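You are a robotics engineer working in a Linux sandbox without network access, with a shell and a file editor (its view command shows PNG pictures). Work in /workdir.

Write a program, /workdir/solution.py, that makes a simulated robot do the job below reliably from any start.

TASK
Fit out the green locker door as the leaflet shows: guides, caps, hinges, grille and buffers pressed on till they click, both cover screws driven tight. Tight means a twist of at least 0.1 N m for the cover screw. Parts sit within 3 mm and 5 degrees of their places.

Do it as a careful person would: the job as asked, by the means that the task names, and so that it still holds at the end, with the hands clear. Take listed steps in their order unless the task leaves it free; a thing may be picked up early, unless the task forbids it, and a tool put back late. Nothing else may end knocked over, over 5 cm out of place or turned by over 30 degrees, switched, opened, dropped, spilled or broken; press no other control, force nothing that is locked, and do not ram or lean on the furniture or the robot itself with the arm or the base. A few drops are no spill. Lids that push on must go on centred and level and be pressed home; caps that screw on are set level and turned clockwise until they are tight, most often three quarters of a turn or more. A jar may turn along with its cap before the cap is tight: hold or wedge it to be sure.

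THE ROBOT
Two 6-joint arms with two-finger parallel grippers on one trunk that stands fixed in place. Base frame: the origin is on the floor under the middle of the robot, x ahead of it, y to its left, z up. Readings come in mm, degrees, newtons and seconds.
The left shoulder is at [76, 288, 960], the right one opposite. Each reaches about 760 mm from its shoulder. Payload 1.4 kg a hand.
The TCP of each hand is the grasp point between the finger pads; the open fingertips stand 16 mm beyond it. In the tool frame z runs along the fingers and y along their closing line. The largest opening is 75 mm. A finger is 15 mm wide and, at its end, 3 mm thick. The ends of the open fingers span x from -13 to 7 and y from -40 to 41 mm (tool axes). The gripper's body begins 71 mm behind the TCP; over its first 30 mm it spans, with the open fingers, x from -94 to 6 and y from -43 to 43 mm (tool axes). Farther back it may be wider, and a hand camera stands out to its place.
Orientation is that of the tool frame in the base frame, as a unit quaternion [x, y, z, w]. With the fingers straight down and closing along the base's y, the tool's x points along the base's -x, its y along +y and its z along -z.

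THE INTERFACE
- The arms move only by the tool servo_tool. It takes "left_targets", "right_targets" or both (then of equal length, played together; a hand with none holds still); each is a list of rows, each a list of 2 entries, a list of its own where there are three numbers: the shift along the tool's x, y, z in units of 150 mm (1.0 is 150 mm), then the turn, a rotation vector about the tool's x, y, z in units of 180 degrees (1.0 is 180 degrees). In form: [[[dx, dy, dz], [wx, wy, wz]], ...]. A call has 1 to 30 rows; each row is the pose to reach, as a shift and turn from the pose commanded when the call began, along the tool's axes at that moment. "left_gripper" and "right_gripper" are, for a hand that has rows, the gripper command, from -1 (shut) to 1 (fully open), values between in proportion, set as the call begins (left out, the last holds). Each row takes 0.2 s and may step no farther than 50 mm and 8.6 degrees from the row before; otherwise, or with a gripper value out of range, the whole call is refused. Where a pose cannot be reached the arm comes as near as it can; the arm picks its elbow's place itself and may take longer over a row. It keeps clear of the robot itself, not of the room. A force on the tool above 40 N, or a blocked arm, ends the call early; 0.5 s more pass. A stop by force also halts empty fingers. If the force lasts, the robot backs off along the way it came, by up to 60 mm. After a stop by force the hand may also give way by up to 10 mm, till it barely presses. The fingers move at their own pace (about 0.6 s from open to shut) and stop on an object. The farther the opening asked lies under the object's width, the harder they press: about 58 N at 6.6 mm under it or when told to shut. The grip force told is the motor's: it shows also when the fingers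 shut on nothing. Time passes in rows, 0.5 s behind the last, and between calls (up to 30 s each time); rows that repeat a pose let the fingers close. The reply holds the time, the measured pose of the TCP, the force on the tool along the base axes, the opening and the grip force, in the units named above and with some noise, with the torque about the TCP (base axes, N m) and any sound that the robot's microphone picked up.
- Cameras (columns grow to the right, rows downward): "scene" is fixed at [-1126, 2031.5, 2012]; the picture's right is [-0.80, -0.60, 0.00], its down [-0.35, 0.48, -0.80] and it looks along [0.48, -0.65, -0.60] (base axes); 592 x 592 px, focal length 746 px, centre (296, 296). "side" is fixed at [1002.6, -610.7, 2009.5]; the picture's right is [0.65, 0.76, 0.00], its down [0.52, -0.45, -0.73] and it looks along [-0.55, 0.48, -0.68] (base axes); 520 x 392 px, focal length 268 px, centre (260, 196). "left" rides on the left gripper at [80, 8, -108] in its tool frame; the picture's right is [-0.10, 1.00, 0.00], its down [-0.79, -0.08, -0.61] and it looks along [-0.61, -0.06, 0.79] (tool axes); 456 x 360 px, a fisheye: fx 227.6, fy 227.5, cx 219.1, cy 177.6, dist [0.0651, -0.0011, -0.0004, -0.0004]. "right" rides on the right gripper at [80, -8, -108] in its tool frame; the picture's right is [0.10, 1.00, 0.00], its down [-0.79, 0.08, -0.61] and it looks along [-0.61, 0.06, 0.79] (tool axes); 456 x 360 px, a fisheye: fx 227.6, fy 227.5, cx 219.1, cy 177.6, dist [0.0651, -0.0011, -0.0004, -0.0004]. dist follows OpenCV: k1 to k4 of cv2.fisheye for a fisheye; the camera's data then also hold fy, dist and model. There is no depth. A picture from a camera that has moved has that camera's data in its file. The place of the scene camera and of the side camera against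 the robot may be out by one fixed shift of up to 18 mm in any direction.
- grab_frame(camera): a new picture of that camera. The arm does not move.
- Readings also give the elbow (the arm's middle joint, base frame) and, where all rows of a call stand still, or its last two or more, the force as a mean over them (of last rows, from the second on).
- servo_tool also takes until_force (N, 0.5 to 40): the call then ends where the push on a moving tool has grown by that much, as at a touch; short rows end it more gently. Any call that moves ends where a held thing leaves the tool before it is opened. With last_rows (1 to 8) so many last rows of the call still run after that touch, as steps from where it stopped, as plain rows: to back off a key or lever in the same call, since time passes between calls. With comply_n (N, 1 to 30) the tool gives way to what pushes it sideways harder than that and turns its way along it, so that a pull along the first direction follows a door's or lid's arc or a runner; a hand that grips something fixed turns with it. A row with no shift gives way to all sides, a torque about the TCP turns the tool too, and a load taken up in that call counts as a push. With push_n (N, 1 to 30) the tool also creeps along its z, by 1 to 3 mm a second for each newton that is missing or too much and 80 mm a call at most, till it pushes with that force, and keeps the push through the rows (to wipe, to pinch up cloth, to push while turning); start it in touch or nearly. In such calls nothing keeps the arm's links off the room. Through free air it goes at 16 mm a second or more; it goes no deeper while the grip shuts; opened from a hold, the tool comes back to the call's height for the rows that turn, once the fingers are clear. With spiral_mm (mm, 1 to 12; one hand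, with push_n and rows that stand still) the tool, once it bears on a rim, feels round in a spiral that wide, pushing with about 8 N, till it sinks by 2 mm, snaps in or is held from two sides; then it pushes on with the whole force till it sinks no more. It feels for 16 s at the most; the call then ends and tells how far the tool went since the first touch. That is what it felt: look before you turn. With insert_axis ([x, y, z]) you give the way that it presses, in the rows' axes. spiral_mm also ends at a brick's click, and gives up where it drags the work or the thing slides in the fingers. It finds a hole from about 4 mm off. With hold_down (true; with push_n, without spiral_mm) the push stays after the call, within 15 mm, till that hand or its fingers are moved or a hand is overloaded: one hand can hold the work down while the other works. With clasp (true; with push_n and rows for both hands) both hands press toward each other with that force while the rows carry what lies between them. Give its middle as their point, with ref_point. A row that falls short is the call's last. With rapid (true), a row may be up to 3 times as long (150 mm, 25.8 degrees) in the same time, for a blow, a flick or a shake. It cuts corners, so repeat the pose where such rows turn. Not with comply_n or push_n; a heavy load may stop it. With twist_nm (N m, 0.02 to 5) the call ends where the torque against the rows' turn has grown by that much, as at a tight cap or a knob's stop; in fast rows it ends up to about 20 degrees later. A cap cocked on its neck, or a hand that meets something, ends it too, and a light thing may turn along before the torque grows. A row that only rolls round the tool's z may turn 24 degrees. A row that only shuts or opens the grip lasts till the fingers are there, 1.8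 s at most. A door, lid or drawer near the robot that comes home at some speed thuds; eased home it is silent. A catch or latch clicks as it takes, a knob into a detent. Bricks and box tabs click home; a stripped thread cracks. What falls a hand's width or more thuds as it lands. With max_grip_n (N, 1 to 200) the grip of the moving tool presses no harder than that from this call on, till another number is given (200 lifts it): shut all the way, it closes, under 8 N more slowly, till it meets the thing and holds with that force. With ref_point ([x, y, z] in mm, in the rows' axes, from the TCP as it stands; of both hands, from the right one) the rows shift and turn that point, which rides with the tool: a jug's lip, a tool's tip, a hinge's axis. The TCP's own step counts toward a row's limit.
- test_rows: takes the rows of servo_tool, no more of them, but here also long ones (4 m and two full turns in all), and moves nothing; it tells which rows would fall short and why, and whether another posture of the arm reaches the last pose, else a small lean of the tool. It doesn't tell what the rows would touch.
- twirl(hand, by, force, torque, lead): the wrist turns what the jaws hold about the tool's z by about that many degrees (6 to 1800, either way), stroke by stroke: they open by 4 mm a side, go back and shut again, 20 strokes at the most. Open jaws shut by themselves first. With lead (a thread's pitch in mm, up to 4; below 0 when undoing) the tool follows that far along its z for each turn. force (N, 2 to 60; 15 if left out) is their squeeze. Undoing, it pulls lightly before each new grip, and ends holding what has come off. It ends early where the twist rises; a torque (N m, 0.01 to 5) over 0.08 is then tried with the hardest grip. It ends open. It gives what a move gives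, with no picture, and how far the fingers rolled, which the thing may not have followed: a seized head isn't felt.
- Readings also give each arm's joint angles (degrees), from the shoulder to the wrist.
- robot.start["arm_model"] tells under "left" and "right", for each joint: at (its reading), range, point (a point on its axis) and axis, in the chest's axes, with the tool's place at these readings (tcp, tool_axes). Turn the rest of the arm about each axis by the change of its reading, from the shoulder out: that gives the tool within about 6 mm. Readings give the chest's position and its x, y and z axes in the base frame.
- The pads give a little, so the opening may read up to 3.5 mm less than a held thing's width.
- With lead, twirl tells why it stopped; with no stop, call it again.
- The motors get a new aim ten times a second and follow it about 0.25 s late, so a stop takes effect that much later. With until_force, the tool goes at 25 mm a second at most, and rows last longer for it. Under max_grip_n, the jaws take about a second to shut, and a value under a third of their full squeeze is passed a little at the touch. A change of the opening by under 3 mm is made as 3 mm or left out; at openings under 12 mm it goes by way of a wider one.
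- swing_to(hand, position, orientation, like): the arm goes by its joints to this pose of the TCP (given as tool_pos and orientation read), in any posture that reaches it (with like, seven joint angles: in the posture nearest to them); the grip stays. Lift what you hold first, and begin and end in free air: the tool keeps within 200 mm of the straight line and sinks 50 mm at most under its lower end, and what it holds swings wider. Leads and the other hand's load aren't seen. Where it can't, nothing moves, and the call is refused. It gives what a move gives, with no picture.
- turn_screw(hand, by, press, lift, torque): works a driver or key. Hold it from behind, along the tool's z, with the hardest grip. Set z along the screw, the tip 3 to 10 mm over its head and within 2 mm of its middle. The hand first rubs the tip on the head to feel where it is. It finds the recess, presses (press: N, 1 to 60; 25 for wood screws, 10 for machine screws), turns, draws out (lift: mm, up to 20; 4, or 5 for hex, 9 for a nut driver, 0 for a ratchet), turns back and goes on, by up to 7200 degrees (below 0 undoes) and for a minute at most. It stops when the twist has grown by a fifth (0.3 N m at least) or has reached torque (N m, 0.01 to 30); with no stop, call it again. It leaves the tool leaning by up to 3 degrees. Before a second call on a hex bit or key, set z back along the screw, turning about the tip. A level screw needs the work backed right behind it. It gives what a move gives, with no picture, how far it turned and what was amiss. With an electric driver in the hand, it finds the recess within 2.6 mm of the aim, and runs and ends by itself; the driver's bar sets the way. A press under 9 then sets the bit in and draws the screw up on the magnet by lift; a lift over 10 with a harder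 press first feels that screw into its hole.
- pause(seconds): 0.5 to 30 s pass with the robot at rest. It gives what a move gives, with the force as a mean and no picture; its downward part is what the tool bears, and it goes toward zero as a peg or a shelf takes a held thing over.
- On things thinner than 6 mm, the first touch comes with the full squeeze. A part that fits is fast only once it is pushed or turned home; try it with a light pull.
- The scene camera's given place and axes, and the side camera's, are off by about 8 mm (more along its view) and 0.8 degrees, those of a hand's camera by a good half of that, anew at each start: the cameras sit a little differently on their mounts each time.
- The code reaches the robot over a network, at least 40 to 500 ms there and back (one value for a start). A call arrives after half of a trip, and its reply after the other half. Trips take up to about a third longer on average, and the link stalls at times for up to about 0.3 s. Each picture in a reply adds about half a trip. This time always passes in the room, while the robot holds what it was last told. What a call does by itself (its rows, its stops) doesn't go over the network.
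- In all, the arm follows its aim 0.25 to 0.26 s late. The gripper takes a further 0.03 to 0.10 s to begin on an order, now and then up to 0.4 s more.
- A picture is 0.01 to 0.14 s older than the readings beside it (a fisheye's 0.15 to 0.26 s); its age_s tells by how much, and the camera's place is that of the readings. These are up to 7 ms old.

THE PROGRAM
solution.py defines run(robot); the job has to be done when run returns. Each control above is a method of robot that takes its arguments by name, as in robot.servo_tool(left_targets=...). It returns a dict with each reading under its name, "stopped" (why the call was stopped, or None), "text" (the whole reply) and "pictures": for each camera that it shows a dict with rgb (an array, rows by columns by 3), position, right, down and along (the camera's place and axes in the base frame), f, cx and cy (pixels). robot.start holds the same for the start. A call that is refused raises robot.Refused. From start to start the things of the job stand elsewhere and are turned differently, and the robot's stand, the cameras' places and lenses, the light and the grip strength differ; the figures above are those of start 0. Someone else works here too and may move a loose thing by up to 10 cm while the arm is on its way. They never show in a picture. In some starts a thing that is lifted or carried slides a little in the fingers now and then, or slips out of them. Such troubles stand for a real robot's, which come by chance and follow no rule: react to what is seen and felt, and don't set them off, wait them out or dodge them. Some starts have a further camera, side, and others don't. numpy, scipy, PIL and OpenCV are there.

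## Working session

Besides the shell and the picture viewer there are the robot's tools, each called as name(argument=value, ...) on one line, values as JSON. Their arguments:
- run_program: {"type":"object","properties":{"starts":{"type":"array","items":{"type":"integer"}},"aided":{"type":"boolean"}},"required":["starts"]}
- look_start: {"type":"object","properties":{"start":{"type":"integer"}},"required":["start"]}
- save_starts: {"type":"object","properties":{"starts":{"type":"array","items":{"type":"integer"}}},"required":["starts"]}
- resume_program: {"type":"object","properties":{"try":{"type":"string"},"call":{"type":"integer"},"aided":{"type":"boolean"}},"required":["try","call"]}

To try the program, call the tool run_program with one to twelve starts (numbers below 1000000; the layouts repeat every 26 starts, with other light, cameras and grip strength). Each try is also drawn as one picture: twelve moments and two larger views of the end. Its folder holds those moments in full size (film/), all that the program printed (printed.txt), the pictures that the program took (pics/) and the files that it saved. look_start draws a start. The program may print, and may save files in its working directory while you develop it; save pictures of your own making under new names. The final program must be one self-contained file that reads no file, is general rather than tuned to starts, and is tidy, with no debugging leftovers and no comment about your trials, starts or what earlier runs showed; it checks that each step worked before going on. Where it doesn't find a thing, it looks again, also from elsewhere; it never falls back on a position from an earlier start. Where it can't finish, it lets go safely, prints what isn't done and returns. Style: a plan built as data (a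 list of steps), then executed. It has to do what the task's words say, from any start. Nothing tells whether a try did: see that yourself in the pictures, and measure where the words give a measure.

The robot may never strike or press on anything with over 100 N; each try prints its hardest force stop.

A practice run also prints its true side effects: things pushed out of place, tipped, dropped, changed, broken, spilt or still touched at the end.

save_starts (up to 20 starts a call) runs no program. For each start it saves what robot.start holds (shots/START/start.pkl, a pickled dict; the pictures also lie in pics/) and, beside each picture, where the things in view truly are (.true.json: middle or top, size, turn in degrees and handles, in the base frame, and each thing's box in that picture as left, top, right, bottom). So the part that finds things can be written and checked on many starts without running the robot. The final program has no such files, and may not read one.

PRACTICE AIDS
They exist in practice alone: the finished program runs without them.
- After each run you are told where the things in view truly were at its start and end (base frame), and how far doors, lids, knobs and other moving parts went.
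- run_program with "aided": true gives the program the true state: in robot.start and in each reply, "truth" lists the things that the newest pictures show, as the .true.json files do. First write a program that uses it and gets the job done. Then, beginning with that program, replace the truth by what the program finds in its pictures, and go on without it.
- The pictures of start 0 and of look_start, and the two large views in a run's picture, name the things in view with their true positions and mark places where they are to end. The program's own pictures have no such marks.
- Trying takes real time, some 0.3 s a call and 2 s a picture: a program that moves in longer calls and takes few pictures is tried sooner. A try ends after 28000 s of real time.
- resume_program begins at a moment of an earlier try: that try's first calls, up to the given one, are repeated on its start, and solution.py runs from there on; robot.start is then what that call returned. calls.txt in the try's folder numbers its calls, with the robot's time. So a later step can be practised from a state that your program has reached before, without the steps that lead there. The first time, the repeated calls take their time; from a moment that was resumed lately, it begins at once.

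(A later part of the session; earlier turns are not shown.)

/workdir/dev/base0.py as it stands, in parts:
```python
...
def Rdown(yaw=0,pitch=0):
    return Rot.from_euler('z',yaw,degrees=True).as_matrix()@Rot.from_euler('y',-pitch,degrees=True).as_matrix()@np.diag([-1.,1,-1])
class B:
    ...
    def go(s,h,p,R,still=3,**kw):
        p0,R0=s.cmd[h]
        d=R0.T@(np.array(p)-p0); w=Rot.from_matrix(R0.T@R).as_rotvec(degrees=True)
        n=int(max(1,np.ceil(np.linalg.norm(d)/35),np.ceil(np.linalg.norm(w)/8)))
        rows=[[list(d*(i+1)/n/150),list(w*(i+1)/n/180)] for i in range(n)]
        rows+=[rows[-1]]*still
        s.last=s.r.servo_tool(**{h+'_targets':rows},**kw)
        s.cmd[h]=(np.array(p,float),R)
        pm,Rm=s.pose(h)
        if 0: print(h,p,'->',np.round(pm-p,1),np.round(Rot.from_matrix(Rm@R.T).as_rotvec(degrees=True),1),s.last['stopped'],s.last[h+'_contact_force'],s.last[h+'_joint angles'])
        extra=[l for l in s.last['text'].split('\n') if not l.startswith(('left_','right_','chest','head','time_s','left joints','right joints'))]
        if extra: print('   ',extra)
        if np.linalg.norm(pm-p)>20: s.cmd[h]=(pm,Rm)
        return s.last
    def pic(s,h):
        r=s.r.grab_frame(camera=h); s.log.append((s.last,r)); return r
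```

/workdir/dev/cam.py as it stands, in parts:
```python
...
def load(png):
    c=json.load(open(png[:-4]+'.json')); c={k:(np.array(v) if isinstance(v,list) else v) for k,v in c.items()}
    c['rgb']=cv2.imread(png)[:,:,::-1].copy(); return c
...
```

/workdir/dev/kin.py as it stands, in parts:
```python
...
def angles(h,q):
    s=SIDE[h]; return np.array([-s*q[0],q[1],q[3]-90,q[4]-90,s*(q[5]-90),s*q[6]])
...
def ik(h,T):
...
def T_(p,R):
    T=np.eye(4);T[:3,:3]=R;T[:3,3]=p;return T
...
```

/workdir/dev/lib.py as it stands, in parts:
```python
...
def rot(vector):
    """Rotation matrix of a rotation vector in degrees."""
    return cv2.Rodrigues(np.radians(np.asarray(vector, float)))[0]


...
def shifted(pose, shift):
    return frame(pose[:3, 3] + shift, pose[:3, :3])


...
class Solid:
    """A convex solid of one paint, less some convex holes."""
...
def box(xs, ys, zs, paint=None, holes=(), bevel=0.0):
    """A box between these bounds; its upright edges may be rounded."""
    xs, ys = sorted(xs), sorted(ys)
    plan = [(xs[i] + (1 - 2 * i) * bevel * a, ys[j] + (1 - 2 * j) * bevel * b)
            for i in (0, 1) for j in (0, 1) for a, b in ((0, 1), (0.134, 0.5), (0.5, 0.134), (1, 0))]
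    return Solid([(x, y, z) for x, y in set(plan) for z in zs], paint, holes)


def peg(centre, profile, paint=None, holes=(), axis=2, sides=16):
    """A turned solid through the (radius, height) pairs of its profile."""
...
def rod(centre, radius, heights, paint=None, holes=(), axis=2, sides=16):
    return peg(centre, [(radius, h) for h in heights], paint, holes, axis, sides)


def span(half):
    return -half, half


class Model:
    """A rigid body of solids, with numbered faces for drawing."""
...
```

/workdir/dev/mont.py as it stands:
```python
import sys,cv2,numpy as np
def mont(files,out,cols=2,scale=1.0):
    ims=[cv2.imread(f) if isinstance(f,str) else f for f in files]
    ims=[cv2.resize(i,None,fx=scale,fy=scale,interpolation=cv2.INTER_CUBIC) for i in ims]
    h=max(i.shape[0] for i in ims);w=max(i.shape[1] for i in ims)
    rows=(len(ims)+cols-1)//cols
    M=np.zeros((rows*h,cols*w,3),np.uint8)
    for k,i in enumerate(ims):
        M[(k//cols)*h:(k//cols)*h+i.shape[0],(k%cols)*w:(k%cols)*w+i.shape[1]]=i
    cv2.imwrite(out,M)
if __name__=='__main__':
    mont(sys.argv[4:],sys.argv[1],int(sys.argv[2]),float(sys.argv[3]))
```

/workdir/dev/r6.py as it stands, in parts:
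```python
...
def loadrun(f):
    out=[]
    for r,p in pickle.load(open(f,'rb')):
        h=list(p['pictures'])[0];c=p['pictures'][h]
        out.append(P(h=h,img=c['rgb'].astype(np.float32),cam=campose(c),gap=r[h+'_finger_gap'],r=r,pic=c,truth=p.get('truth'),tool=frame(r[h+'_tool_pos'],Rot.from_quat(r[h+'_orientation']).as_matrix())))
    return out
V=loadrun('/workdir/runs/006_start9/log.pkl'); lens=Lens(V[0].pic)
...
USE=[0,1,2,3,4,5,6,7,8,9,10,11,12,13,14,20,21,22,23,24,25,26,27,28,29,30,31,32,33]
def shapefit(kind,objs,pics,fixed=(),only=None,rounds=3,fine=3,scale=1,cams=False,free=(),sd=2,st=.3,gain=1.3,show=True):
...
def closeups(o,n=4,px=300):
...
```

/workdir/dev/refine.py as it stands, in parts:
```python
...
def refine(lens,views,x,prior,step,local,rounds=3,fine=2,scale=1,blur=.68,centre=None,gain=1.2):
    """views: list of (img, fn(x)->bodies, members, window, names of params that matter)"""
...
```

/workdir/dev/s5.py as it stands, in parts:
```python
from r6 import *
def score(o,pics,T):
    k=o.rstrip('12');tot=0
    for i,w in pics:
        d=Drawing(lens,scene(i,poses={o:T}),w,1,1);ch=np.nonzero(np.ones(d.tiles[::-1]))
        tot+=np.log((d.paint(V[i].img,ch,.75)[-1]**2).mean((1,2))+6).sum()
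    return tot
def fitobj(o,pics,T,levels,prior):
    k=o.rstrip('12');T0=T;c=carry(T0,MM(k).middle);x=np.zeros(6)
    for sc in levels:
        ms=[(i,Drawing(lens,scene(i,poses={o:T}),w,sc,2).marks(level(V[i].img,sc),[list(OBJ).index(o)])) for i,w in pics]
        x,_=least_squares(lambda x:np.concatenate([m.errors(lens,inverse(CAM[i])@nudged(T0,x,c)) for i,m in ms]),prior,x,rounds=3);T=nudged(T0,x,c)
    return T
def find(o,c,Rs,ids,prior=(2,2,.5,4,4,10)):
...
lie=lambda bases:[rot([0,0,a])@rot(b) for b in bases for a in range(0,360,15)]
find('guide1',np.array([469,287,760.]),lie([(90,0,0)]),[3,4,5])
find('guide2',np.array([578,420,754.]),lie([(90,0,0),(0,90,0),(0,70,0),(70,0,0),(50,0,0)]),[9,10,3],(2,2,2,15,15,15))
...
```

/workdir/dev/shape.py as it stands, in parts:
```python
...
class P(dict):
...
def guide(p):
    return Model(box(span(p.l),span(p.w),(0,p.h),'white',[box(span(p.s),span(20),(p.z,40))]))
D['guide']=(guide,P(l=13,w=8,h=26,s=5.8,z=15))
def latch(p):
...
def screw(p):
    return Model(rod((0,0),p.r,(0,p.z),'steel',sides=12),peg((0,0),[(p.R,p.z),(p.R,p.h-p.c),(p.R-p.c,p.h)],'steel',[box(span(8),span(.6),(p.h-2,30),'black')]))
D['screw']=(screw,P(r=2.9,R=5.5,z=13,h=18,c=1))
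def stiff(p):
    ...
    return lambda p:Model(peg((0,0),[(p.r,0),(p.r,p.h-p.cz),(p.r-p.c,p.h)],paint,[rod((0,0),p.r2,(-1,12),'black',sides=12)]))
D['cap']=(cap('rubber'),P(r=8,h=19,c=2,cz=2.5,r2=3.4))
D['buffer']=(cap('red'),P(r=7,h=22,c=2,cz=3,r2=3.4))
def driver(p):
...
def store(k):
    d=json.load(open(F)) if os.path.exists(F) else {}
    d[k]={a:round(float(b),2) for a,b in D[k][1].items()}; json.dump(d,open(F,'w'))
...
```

View /workdir/v/a.png

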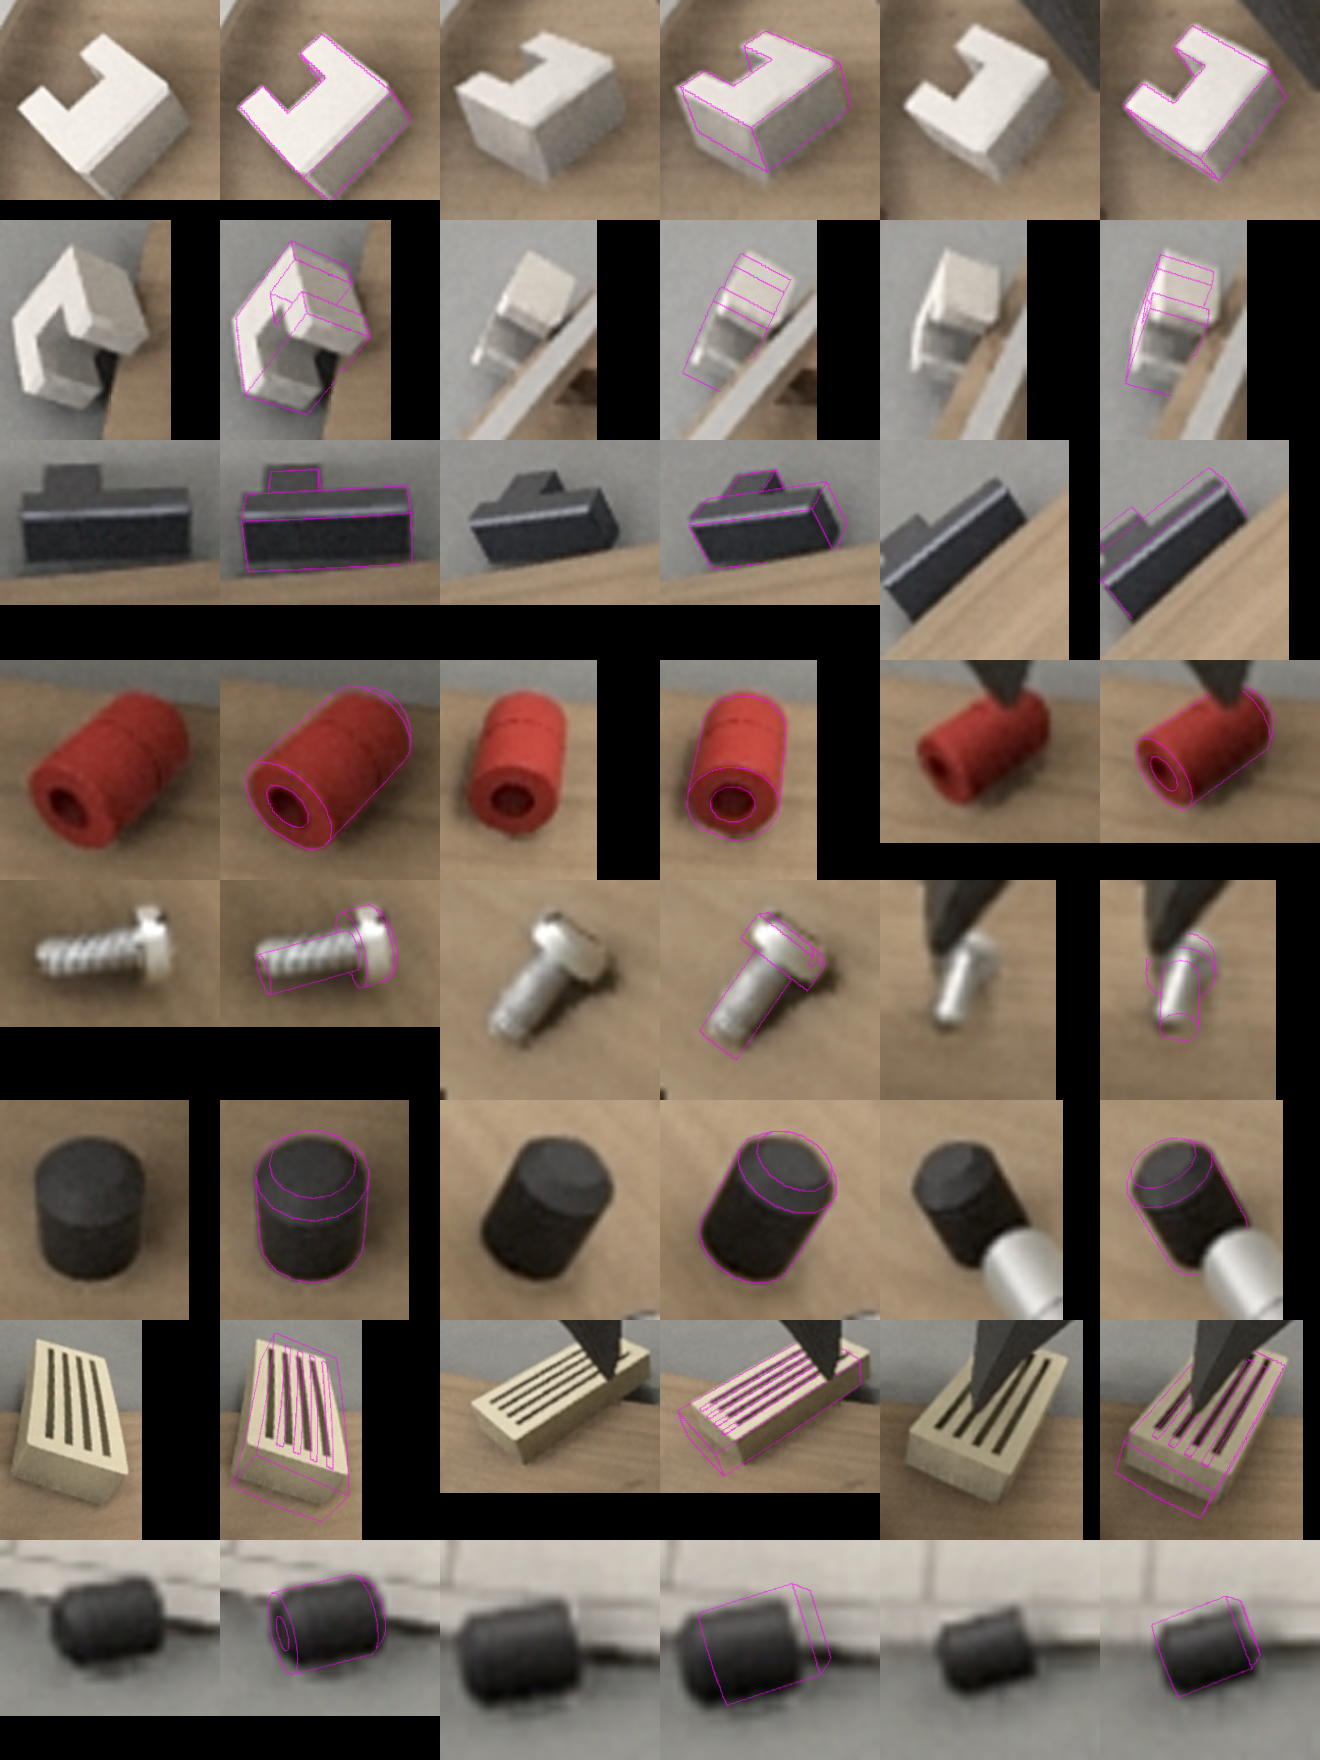

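```bash
cd /workdir/dev && grep -ho '"name": "[a-z -]*"' ../shots/*/pics/*.true.json | sort | uniq -c; python - <<'EOF'
s=open('shape.py').read()
s=s.replace("""    return Model(box(span(p.l),span(p.w),(0,p.h),'white',[box(span(p.s),span(20),(p.z,40))]))""","""    return Model(Solid([(a*(p.l-c),b*(p.w-c),z) for a in(1,-1) for b in(1,-1) for c,z in((p.c,0),(0,p.c),(0,p.h))],'white',[box(span(p.s),span(20),(p.z,40))]))""").replace("s=5.8,z=15)","s=5.8,z=15,c=1)")
s=s.replace("""rod((0,0),p.r,(0,p.z),'steel',sides=12),peg""","""peg((0,0),[(p.r-1,0),(p.r,1),(p.r,p.z)],'steel',sides=12),peg""").replace("r=2.9,R=5.5,z=13","r=2.8,R=5.5,z=14")
s=s.replace("P(r=8,h=19,c=2,cz=2.5,r2=3.4)","P(r=8,h=19,c=3,cz=3,r2=3.4)").replace("P(r=7,h=22,c=2,cz=3,r2=3.4)","P(r=7,h=22,c=1.5,cz=1.5,r2=3.2)")
open('shape.py','w').write(s)
s=open('s5.py').read()
open('r6.py','a').write(s[s.index('def score'):s.index("find('guide1'")].replace("for i,m in ms]),prior","for i,m in ms])/4,prior"))
EOF
cat > s6.py <<'EOF'
from r6 import *
find('guide1',np.array([469,287,760.]),lie([(90,0,0)]),[3,4,5],(1,1,.1,.3,.3,10))
find('guide2',np.array([578,420,753.]),lie([(0,90,0)]),[9,10,3],(2,2,.2,1,1,15))
find('grille',np.array([615,-357,760.]),lie([(0,0,0)]),[29,30,28],(6,6,.1,.3,.3,10))
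find('cap2',np.array([696,-68,748.]),[rot([0,0,a])@rot([-90,0,0]) for a in(0,20,40)],[31,30],(2,2,.1,3,3,10))
shapefit('case',['case'],USE,fixed=('hx','hy','h'),rounds=3)
shapefit('barrel',['barrel'],USE,rounds=3,free=(0,1))
shapefit('follower',['follower'],USE,rounds=4,free=(0,1))
shapefit('hinge',['hinge1','hinge2'],USE,rounds=4,free=(0,1,5),fixed=('kx',))
shapefit('guide',['guide1','guide2'],USE,rounds=4,free=(0,1,5))
shapefit('bolt',['bolt'],USE,rounds=4,free=range(6),fixed=('l','h'))
shapefit('cap',['cap1'],USE,rounds=3,free=(0,1),fixed=('r2',))
shapefit('buffer',['buffer1','buffer2'],USE,rounds=3,free=(0,1,5))
shapefit('screw',['screw1','screw2'],USE,rounds=3,free=range(6))
shapefit('grille',['grille'],USE,rounds=4,free=(0,1,5))
ims=[]
for o in('guide1','guide2','follower','hinge2','grille','screw2'): ims+=closeups(o,3,220)
mont(ims,'/workdir/v/a.png',6,1)
EOF
python s6.py | grep -v round
```

```text
    152 "name": "clip-on hinge"
    104 "name": "cover screw"
    104 "name": "dead bolt"
    180 "name": "door buffer"
    104 "name": "door stiffener"
    208 "name": "flat latch rod"
    104 "name": "green lock cover"
    104 "name": "latch follower"
    104 "name": "lock case"
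    104 "name": "profile barrel"
    188 "name": "push cap"
    208 "name": "rod guide"
guide1 [ 955.03 1018.78 1007.2  1011.09  957.24] [468.43 286.46 759.9 ] [ 0.53  0.85 -0.01] [-0.85  0.53 -0.  ]
guide2 [744.97 751.92 757.1  756.   761.33] [576.49 419.08 752.95] [-0.98  0.21 -0.  ] [ 0. -0. -1.]
grille [2692.38 2692.38 2734.09 2734.09 2757.85] [ 615.35 -356.9   760.04] [-0.  0.  1.] [ 0.49  0.87 -0.  ]
cap2 [274.36 279.99 280.83] [696.6  -67.59 748.01] [-0.73  0.68 -0.01] [ 0.68  0.73 -0.  ]
case 9 bev=3.5 cx=14.9 cy=39.9 cr=3.1 fy=-0.1 fr=7.9 by=21.8 br=8.3 bw=4.5 be=40.4 px=20.3 p0=-34.4 p1=-17.8 pz=2.2
barrel 9 r=8.0 h=25.3 w=4.1 l=18.3 r2=5.6 kw=0.5 kl=4.0 [0.36 0.4  0.   0.   0.   0.  ]
follower 10 r=8.3 z0=12.1 z1=13.6 l=21.1 w=7.0 bev=4.8 px=15.0 pr=2.5 pz=24.5 sw=4.0 h=27.1 [-0.1   0.01  0.    0.    0.    0.  ]
hinge 15 x0=-10.6 x1=16.2 l=26.1 t=2.8 y=15.9 r=3.0 u0=12.7 u1=16.1 kz=19.6 kr=6.3 pr=3.0 pl=28.9 [-0.13  0.44  0.    0.    0.    0.52] [-0.33  0.05  0.    0.    0.    0.34]
guide 10 l=13.2 w=7.6 h=25.1 s=5.6 z=14.4 c=1.2 [0.5  0.63 0.   0.   0.   0.11] [-0.73  0.03  0.    0.    0.   -3.15]
bolt 3 w=6.7 z=11.0 a=2.6 b=15.9 w2=5.0 [-1.25 -0.66  1.73 -2.69 -2.99 -3.99]
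cap 5 r=8.0 h=18.6 c=3.1 cz=3.2 [0.14 0.15 0.   0.   0.   0.  ]
buffer 7 r=7.2 h=22.0 c=2.2 cz=2.4 r2=3.6 [-0.03 -0.13  0.    0.    0.   -1.37] [ 0.19  0.03  0.    0.    0.   -1.47]
screw 9 r=3.5 R=5.5 z=13.9 h=18.8 c=1.6 [-0.49  0.36 -0.31 -1.13  2.36 -2.14] [-0.    0.16 -0.11  1.61 -6.35 -6.46]
grille 4 w=15.3 l=40.3 h=16.1 s=6.5 sw=1.8 sl=34.8 [0.18 0.09 0.   0.   0.   0.82]
```

View /workdir/v/a.png

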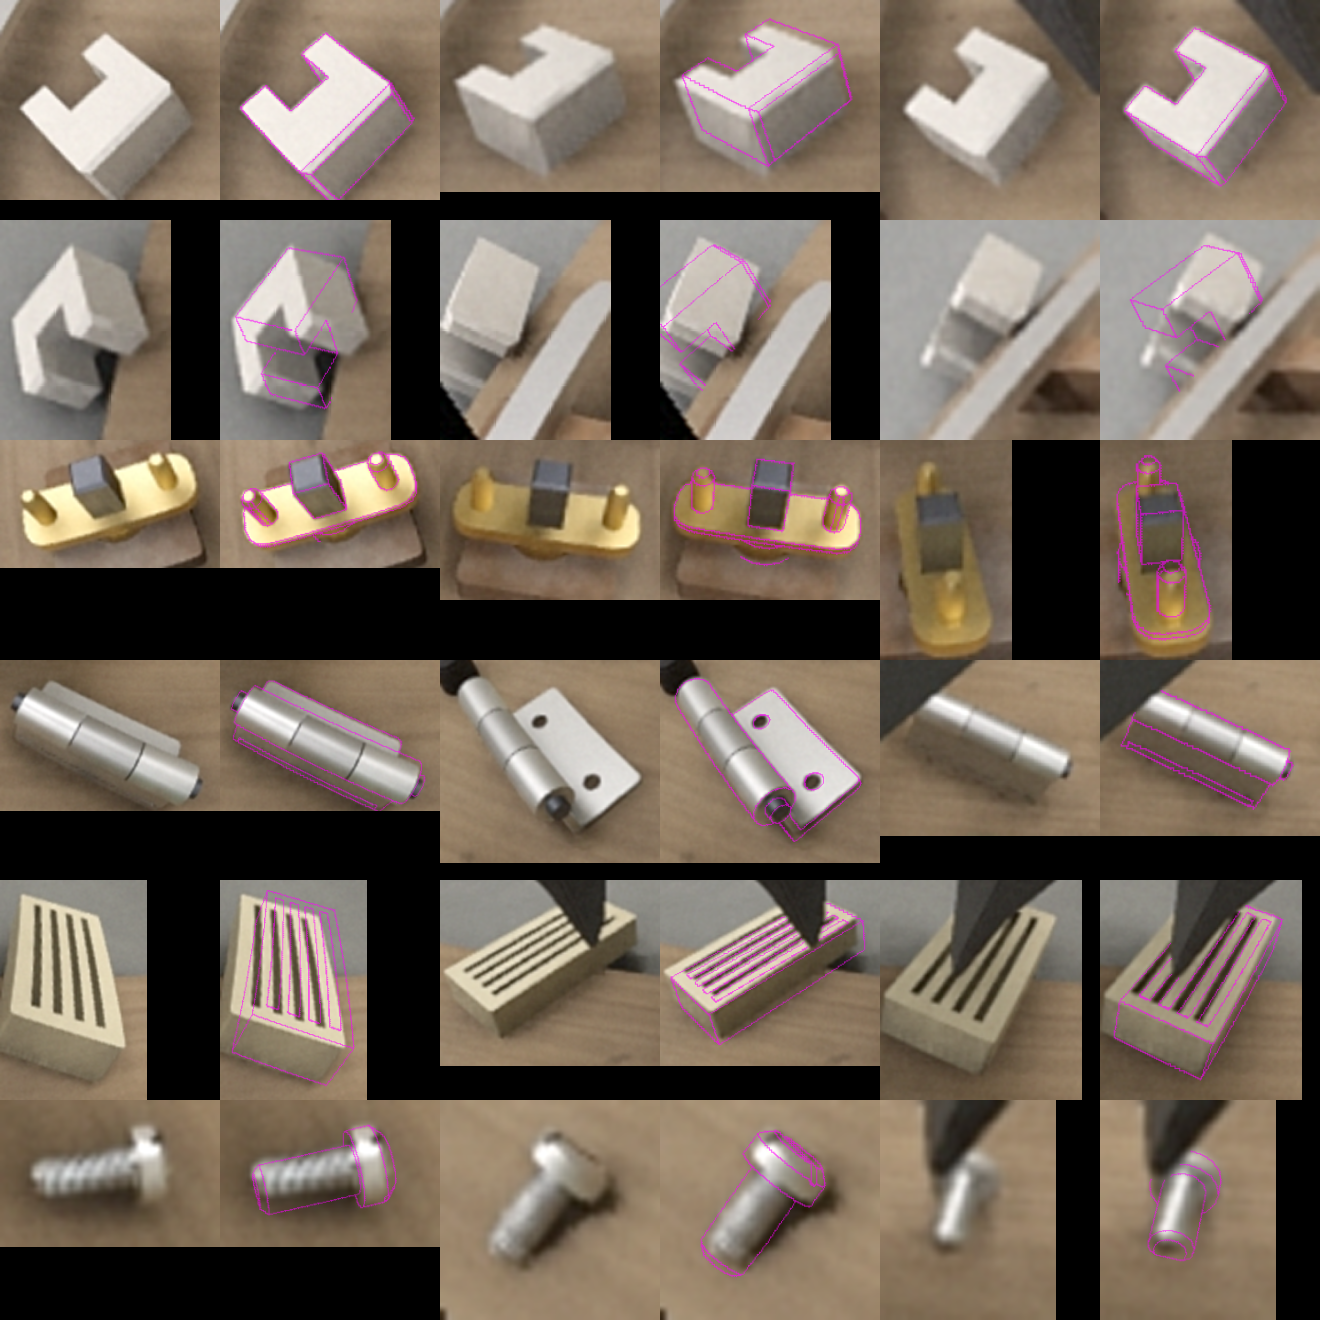

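```bash
cd /workdir/dev && cat > s7.py <<'EOF'
from r6 import *
D['case'][1].update(bev=3.5,cx=15,cy=40,cr=3,fy=0,fr=8,by=22,br=8.2,bw=4.6,be=40.8,px=20,p0=-34,p1=-18,pz=2)
D['barrel'][1].update(r=7.6,h=25.4,w=4,l=18.5,r2=5.5,kw=.5,kl=4)
D['follower'][1].update(r=7.5,z0=10.5,z1=13.5,l=21,w=7,bev=5,px=15,pr=2.5,pz=24.5,sw=4,h=27.5)
D['hinge'][1].update(x0=-10.5,x1=16,l=26,t=2.5,y=16,r=3,u0=13.3,u1=16,kz=19.5,kx=14.5,kr=6.3,pr=3,pl=29)
D['guide'][1].update(l=13,w=7.8,h=25.6,s=5.6,z=14.6,c=1.2)
D['bolt'][1].update(l=19,w=7,z=12,a=2.6,b=15.5,w2=5,h=24)
D['cap'][1].update(r=8,h=18.8,c=3,cz=3);D['buffer'][1].update(r=7,h=22,c=2,cz=2.2,r2=3.4)
D['screw'][1].update(r=3,R=5.5,z=14,h=18,c=1)
for k in D: store(k)
MM.cache_clear()
OBJ['grille']=shifted(OBJ['grille'],OBJ['grille'][:3,0]*3*np.sign(OBJ['grille'][1,0]));D['grille'][1].update(w=17,l=40,h=16,s=6.5,sw=1.3,sl=33)
shapefit('grille',['grille'],USE,rounds=2,free=(0,1,5),scale=2,show=False,fixed=('s','sw','sl'))
shapefit('grille',['grille'],USE,rounds=4,free=(0,1,5))
shapefit('cover',['cover'],USE,rounds=3,fixed=('w','l'))
shapefit('stiffener',['stiffener'],USE,rounds=3,fixed=('w','l'))
shapefit('rod',['rod1','rod2'],USE,rounds=3,free=(0,))
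shapefit('driver',['driver'],USE,rounds=3,free=(1,2),scale=2)
f=lambda i,a,b,c,d:cv2.resize(V[i].img[a:b,c:d].astype(np.uint8)[::-1,::-1,::-1].copy(),None,fx=3,fy=3,interpolation=cv2.INTER_CUBIC)
mont([f(35,0,200,0,260),f(36,0,200,100,360)],'/workdir/v/a.png',2,1)
mont(closeups('grille',2,300)+closeups('driver',2,300),'/workdir/v/b.png',4,1)
EOF
python s7.py | grep -v round
```

```text
grille 4 w=18.0 l=40.1 h=17.0 s=6.9 sw=1.4 sl=33.7 [0.17 0.09 0.   0.   0.   0.51]
cover 8 h=32.9 t=2.0 t2=2.2 y=67.9 r=3.8
stiffener 16 t=1.6 y=142.0 r=3.4 w2=12.9 l2=126.5 h=15.5 tt=1.4
rod 22 r=7.5 r2=2.8 h=4.0 w=5.2 l=177.4 tl=6.6 tw=2.0 [0.22 0.   0.   0.   0.   0.  ] [0.12 0.   0.   0.   0.   0.  ]
driver 8 r=14.0 x0=-85.6 x1=-8.1 rn=9.3 r2=12.6 x2=16.0 sr=4.6 x3=83.2? [ 0.   -0.21  0.3   0.    0.    0.  ]
```

View /workdir/v/a.png

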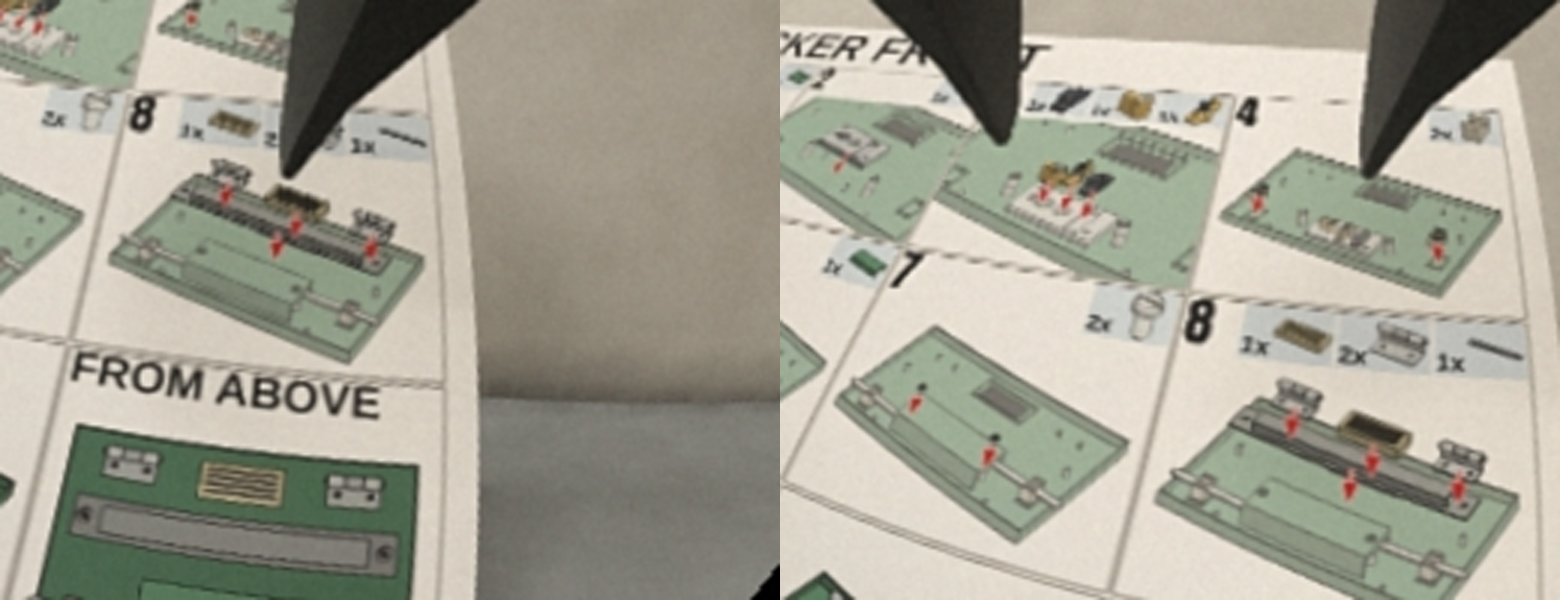

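View /workdir/v/b.png

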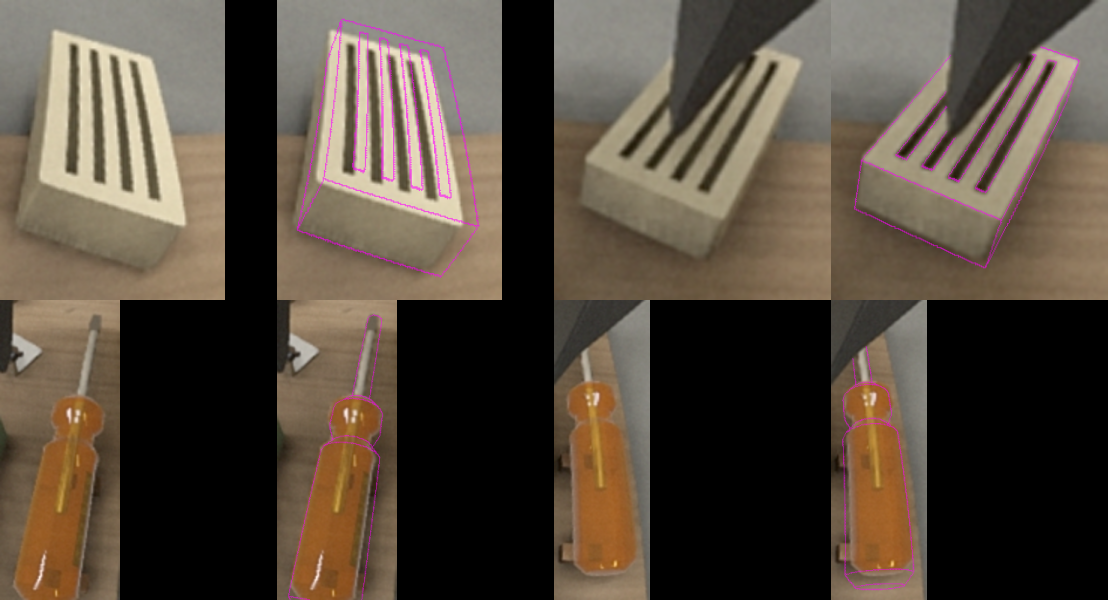

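```bash
cd /workdir
cat > solution.py <<'EOF'
import sys; sys.path.insert(0,'/workdir/dev')
from base0 import *
import kin
def run(robot):
    b=B(robot); rng=np.random.default_rng(1); moves=[]
    st=[t for t in robot.start['truth'] if t['name']=='door stiffener'][0]['centre']
    c=np.array([st[0]+162,st[1],752])
    def go(h,p,R,still=3):
        b.go(h,p,R,still); moves.append((h,kin.T_(p,R),b.last,still))
    def ok(h,p,R):
        a=kin.ik(h,kin.T_(p,R)); return a is not None and (a>kin.LO+4).all() and (a<kin.HI-8).all()
    for h,s in(('right',-1),('left',1)):
        b.go(h,[250,s*450,980],Rdown())
    for h,s in(('left',1),('right',-1)):
        n=0
        while n<22:
            yaw=rng.uniform(-100,100);pitch=rng.uniform(-25,45)
            R=Rdown(yaw,pitch)@Rot.from_euler('x',rng.normal()*5,degrees=True).as_matrix()
            p=c+[rng.uniform(-160,60),s*rng.uniform(-90,190),rng.uniform(75,150)]
            if not ok(h,p,R) or (p+R@[85,0,-115])[2]<815 or (p+R@[-94,0,-71])[2]<830: continue
            p0,R0=b.cmd[h];w=Rot.from_matrix(R0.T@R).as_rotvec()
            if not all(ok(h,p0+(p-p0)*t,R0@Rot.from_rotvec(w*t).as_matrix()) for t in np.linspace(0,1,12)[1:]): continue
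            go(h,p,R);b.pic(h);n+=1
            if n in(5,12,19):
                for k in range(12):
                    a=rng.choice([1,2,4,10]);p2=p+rng.normal(size=3)*a*[1,1,.6];R2=R@Rot.from_rotvec(rng.normal(size=3)*a*.2,degrees=True).as_matrix()
                    if ok(h,p2,R2): go(h,p2,R2,rng.choice([1,3]))
                    if k%4==3: go(h,*b.cmd[h]); b.pic(h)
        b.go(h,b.cmd[h][0]+[-40,0,60],b.cmd[h][1]);b.go(h,[250,s*450,980],Rdown())
    pickle.dump(b.log,open('log.pkl','wb'));pickle.dump((moves,c),open('moves.pkl','wb'))
EOF
```

```text
(no output)
```

run_program(starts=[9,3,19,1], aided=true)

```text
start 9: the program ran to its end; ended at 292 s after 202 calls; force stops 0; side effects: none; picture: runs/009_start9/film.png
truly, at the start (base frame, mm): lock case middle [345.0, 225.0, 757.0], turned -90.0 degrees; latch follower middle [420.0, 205.0, 766.0], turned -90.0 degrees; profile barrel middle [490.0, 205.0, 765.0], turned -90.0 degrees; dead bolt middle [652.0, 257.0, 747.0], turned -4.0 degrees; flat latch rod middle [490.0, 325.0, 766.0], turned 0.0 degrees; flat latch rod middle [490.0, 375.0, 766.0], turned 0.0 degrees; green lock cover middle [390.0, -355.0, 768.0], turned 0.0 degrees; door stiffener middle [323.0, -20.0, 760.0], turned -90.0 degrees; rod guide middle [578.0, 420.0, 754.0], turned 113.0 degrees; door buffer middle [600.0, -245.0, 759.0], turned 110.0 degrees; clip-on hinge middle [443.0, -230.0, 765.0], turned -15.0 degrees; cover screw middle [315.0, -285.0, 756.0], turned 149.0 degrees; rod guide middle [469.0, 287.0, 760.0], turned -122.0 degrees; push cap middle [547.0, -301.0, 761.0], turned -173.0 degrees; door buffer middle [621.0, -177.0, 759.0], turned 29.0 degrees; clip-on hinge middle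 [529.0, -358.0, 765.0], turned 62.0 degrees
truly, at the end (base frame, mm): lock case middle [345.0, 225.0, 757.0], turned -90.0 degrees; latch follower middle [420.0, 205.0, 766.0], turned -90.0 degrees; profile barrel middle [490.0, 205.0, 765.0], turned -90.0 degrees; dead bolt middle [652.0, 257.0, 747.0], turned -4.0 degrees; flat latch rod middle [490.0, 325.0, 766.0], turned 0.0 degrees; flat latch rod middle [490.0, 375.0, 766.0], turned 0.0 degrees; green lock cover middle [390.0, -355.0, 768.0], turned 0.0 degrees; door stiffener middle [323.0, -20.0, 760.0], turned -90.0 degrees; rod guide middle [578.0, 420.0, 754.0], turned 113.0 degrees; push cap middle [693.0, -69.0, 748.0], turned -135.0 degrees; door buffer middle [600.0, -245.0, 759.0], turned 110.0 degrees; clip-on hinge middle [443.0, -230.0, 765.0], turned -15.0 degrees; cover screw middle [315.0, -285.0, 756.0], turned 149.0 degrees; rod guide middle [469.0, 287.0, 760.0], turned -122.0 degrees; push cap middle [547.0, -301.0, 761.0], turned -173.0 degrees; door buffer middle [621.0, -177.0, 759.0], turned 29.0 degrees

start 3: the program ran to its end; ended at 262 s after 197 calls; force stops 0; side effects: none; picture: runs/009_start3/film.png
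truly, at the start (base frame, mm): lock case middle [353.0, 212.0, 757.0], turned -96.0 degrees; latch follower middle [444.0, 250.0, 766.0], turned -145.0 degrees; profile barrel middle [387.0, 304.0, 765.0], turned -77.0 degrees; dead bolt middle [575.0, 212.0, 764.0], turned 146.0 degrees; flat latch rod middle [540.0, 325.0, 766.0], turned 0.0 degrees; flat latch rod middle [540.0, 375.0, 766.0], turned 0.0 degrees; green lock cover middle [351.0, -385.0, 762.0], turned 89.0 degrees; door stiffener middle [373.0, -20.0, 760.0], turned -90.0 degrees; rod guide middle [522.0, 419.0, 754.0], turned 121.0 degrees; push cap middle [673.0, -122.0, 761.0], turned 91.0 degrees; door buffer middle [656.0, -243.0, 759.0], turned 110.0 degrees; clip-on hinge middle [628.0, -350.0, 765.0], turned 108.0 degrees; cover screw middle [433.0, -214.0, 756.0], turned -90.0 degrees; rod guide middle [394.0, 364.0, 760.0], turned -147.0 degrees; push cap middle [730.0, -307.0, 748.0], turned -91.0 degrees; door buffer middle [587.0, -212.0, 759.0], turned 96.0 degrees
truly, at the end (base frame, mm): lock case middle [353.0, 212.0, 757.0], turned -96.0 degrees; latch follower middle [444.0, 250.0, 766.0], turned -145.0 degrees; profile barrel middle [387.0, 304.0, 765.0], turned -77.0 degrees; dead bolt middle [575.0, 212.0, 764.0], turned 146.0 degrees; flat latch rod middle [540.0, 325.0, 766.0], turned 0.0 degrees; flat latch rod middle [540.0, 375.0, 766.0], turned 0.0 degrees; green lock cover middle [351.0, -385.0, 762.0], turned 89.0 degrees; door stiffener middle [373.0, -20.0, 760.0], turned -90.0 degrees; rod guide middle [522.0, 419.0, 754.0], turned 121.0 degrees; push cap middle [673.0, -122.0, 761.0], turned 91.0 degrees; door buffer middle [656.0, -243.0, 759.0], turned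 110.0 degrees; clip-on hinge middle [628.0, -350.0, 765.0], turned 108.0 degrees; rod guide middle [394.0, 364.0, 760.0], turned -147.0 degrees; push cap middle [730.0, -307.0, 748.0], turned -91.0 degrees; door buffer middle [587.0, -212.0, 759.0], turned 96.0 degrees; clip-on hinge middle [335.0, -224.0, 765.0], turned -44.0 degrees

start 19: the program ran to its end; ended at 267 s after 199 calls; force stops 0; side effects: none; picture: runs/009_start19/film.png
truly, at the start (base frame, mm): lock case middle [450.0, 149.0, 757.0], turned 177.0 degrees; latch follower middle [369.0, 230.0, 754.0], turned 154.0 degrees; profile barrel middle [597.0, 184.0, 765.0], turned -74.0 degrees; dead bolt middle [652.0, 215.0, 764.0], turned 102.0 degrees; flat latch rod middle [590.0, 275.0, 766.0], turned 0.0 degrees; flat latch rod middle [590.0, 325.0, 766.0], turned 0.0 degrees; green lock cover middle [439.0, -473.0, 768.0], turned 94.0 degrees; door stiffener middle [423.0, -70.0, 760.0], turned -90.0 degrees; rod guide middle [367.0, 78.0, 748.0], turned 136.0 degrees; push cap middle [605.0, -281.0, 761.0], turned 80.0 degrees; clip-on hinge middle [392.0, -303.0, 765.0], turned 7.0 degrees; cover screw middle [445.0, -258.0, 756.0], turned 58.0 degrees; rod guide middle [442.0, 301.0, 760.0], turned 130.0 degrees; push cap middle [643.0, -308.0, 761.0], turned -146.0 degrees; clip-on hinge middle [532.0, -386.0, 765.0], turned 33.0 degrees; cover screw middle [379.0, -273.0, 744.0], turned -177.0 degrees
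truly, at the end (base frame, mm): lock case middle [450.0, 149.0, 757.0], turned 177.0 degrees; latch follower middle [369.0, 230.0, 754.0], turned 154.0 degrees; profile barrel middle [597.0, 184.0, 765.0], turned -74.0 degrees; dead bolt middle [652.0, 215.0, 764.0], turned 102.0 degrees; flat latch rod middle [590.0, 275.0, 766.0], turned 0.0 degrees; flat latch rod middle [590.0, 325.0, 766.0], turned 0.0 degrees; green lock cover middle [439.0, -473.0, 768.0], turned 94.0 degrees; door stiffener middle [423.0, -70.0, 760.0], turned -90.0 degrees; rod guide middle [367.0, 78.0, 748.0], turned 136.0 degrees; push cap middle [605.0, -281.0, 761.0], turned 80.0 degrees; clip-on hinge middle [392.0, -303.0, 765.0], turned 7.0 degrees; cover screw middle [445.0, -258.0, 756.0], turned 58.0 degrees; rod guide middle [442.0, 301.0, 760.0], turned 130.0 degrees; push cap middle [643.0, -308.0, 761.0], turned -146.0 degrees; clip-on hinge middle [532.0, -386.0, 765.0], turned 33.0 degrees; cover screw middle [379.0, -273.0, 744.0], turned -177.0 degrees

start 1: the program ran to its end; ended at 366 s after 202 calls; force stops 0; side effects: none; picture: runs/009_start1/film.png
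truly, at the start (base frame, mm): lock case middle [357.0, 257.0, 757.0], turned -150.0 degrees; latch follower middle [583.0, 472.0, 755.0], turned -149.0 degrees; profile barrel middle [455.0, 332.0, 765.0], turned -161.0 degrees; dead bolt middle [574.0, 245.0, 764.0], turned -168.0 degrees; flat latch rod middle [540.0, 375.0, 766.0], turned 0.0 degrees; flat latch rod middle [540.0, 425.0, 766.0], turned 0.0 degrees; green lock cover middle [440.0, -305.0, 768.0], turned 0.0 degrees; door stiffener middle [373.0, 30.0, 760.0], turned -90.0 degrees; rod guide middle [465.0, 482.0, 748.0], turned 4.0 degrees; push cap middle [580.0, -192.0, 761.0], turned -90.0 degrees; door buffer middle [674.0, -260.0, 759.0], turned 84.0 degrees; clip-on hinge middle [322.0, -182.0, 753.0], turned -87.0 degrees; cover screw middle [367.0, -151.0, 756.0], turned 109.0 degrees; rod guide middle [518.0, 271.0, 760.0], turned 116.0 degrees; door buffer middle [618.0, -223.0, 759.0], turned -121.0 degrees; clip-on hinge middle [483.0, -183.0, 765.0], turned -19.0 degrees
truly, at the end (base frame, mm): lock case middle [357.0, 257.0, 757.0], turned -150.0 degrees; latch follower middle [583.0, 472.0, 755.0], turned -149.0 degrees; profile barrel middle [455.0, 332.0, 765.0], turned -161.0 degrees; dead bolt middle [574.0, 245.0, 764.0], turned -168.0 degrees; flat latch rod middle [540.0, 375.0, 766.0], turned 0.0 degrees; flat latch rod middle [540.0, 425.0, 766.0], turned 0.0 degrees; green lock cover middle [440.0, -305.0, 768.0], turned 0.0 degrees; door stiffener middle [373.0, 30.0, 760.0], turned -90.0 degrees; rod guide middle [465.0, 482.0, 748.0], turned 4.0 degrees; push cap middle [580.0, -192.0, 761.0], turned -90.0 degrees; door buffer middle [674.0, -260.0, 759.0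], turned 84.0 degrees; clip-on hinge middle [322.0, -182.0, 753.0], turned -87.0 degrees; cover screw middle [367.0, -151.0, 756.0], turned 109.0 degrees; rod guide middle [518.0, 271.0, 760.0], turned 116.0 degrees; push cap middle [700.0, -33.0, 748.0], turned -87.0 degrees; door buffer middle [618.0, -223.0, 759.0], turned -121.0 degrees
```

```bash
cd /workdir/dev && cat > j1.py <<'EOF'
import pickle,glob,numpy as np,kin,sys
from scipy.spatial.transform import Rotation as Rot
from scipy.optimize import least_squares
np.set_printoptions(precision=2,suppress=True,linewidth=170)
import matplotlib; matplotlib.use('Agg'); import matplotlib.pyplot as plt
fig,ax=plt.subplots(4,6,figsize=(18,10))
for k,s in enumerate((9,3,19,1)):
    M,c=pickle.load(open(f'../runs/009_start{s}/moves.pkl','rb'))
    for h in('left','right'):
        m=[x for x in M if x[0]==h]
        C=np.array([kin.ik(h,x[1]) for x in m]);Q=np.array([kin.angles(h,x[2][h+'_joint angles']) for x in m]);st=np.array([x[3] for x in m])
        Q2=np.array([kin.ik(h,kin.T_(x[2][h+'_tool_pos'],Rot.from_quat(x[2][h+'_orientation']).as_matrix())) for x in m])
        if k==0: print((Q2-Q).mean(0),(Q2-Q).std(0))
        for j in range(6):
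            d=C[1:,j]-Q2[:-1,j]
            ax[k,j].plot(np.arcsinh(d),(C-Q2)[1:,j],'.' if h=='left' else 'x',ms=4);ax[k,j].grid(True)
plt.tight_layout();plt.savefig('../v/a.png',dpi=85)
EOF
python j1.py; cat ../runs/009_start*/printed.txt | cut -c1-300 | head
```

```text
Traceback (most recent call last):
  File "/workdir/dev/j1.py", line 5, in <module>
    import matplotlib; matplotlib.use('Agg'); import matplotlib.pyplot as plt
    ^^^^^^^^^^^^^^^^^
ModuleNotFoundError: No module named 'matplotlib'
```

```bash
cd /workdir/dev && cat > plot.py <<'EOF'
import cv2,numpy as np
COL=[(200,60,0),(0,0,220),(0,150,0),(160,0,160),(0,160,200),(90,90,90)]
def plot(series,w=260,h=200,title='',lines=False,yr=None):
    im=np.full((h,w,3),255,np.uint8)
    x=np.concatenate([s[0] for s in series]);y=np.concatenate([s[1] for s in series])
    x0,x1=x.min(),x.max();y0,y1=yr or (y.min(),y.max())
    f=lambda a,b:(int(5+(w-10)*(a-x0)/(x1-x0+1e-9)),int(h-5-(h-10)*(b-y0)/(y1-y0+1e-9)))
    cv2.line(im,f(x0,0),f(x1,0),(200,200,200));cv2.line(im,f(0,y0),f(0,y1),(200,200,200));cv2.rectangle(im,(0,0),(w-1,h-1),(0,0,0))
    for k,s in enumerate(series):
        P=[f(a,b) for a,b in zip(*s)]
        for p in P: cv2.circle(im,p,1,COL[k%6],-1)
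        if lines: cv2.polylines(im,[np.array(P)],False,COL[k%6])
    cv2.putText(im,'%s y %.2f..%.2f x %.1f..%.1f'%(title,y0,y1,x0,x1),(4,12),0,.36,(0,0,0))
    return im
EOF
cat > j1.py <<'EOF'
import pickle,glob,numpy as np,kin,sys
from scipy.spatial.transform import Rotation as Rot
from plot import plot
from mont import mont
np.set_printoptions(precision=2,suppress=True,linewidth=170)
ims=[]
for k,s in enumerate((9,3,19,1)):
    M,c=pickle.load(open(f'../runs/009_start{s}/moves.pkl','rb'));S=[[] for j in range(6)]
    for h in('left','right'):
        m=[x for x in M if x[0]==h]
        C=np.array([kin.ik(h,x[1]) for x in m]);Q=np.array([kin.angles(h,x[2][h+'_joint angles']) for x in m]);st=np.array([x[3] for x in m])
        Q2=np.array([kin.ik(h,kin.T_(x[2][h+'_tool_pos'],Rot.from_quat(x[2][h+'_orientation']).as_matrix())) for x in m])
        if k==0: print((Q2-Q).mean(0),(Q2-Q).std(0))
        for j in range(6): S[j].append((np.arcsinh(C[1:,j]-Q2[:-1,j]),(C-Q2)[1:,j]))
    ims+=[plot(s) for s in S]
mont(ims,'../v/a.png',6,1)
EOF
python j1.py
```

```text
[-0.    0.    0.01 -0.01  0.01 -0.  ] [0.03 0.08 0.15 0.12 0.06 0.06]
[-0.   -0.01  0.01 -0.01 -0.01 -0.  ] [0.04 0.06 0.11 0.09 0.06 0.06]
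```

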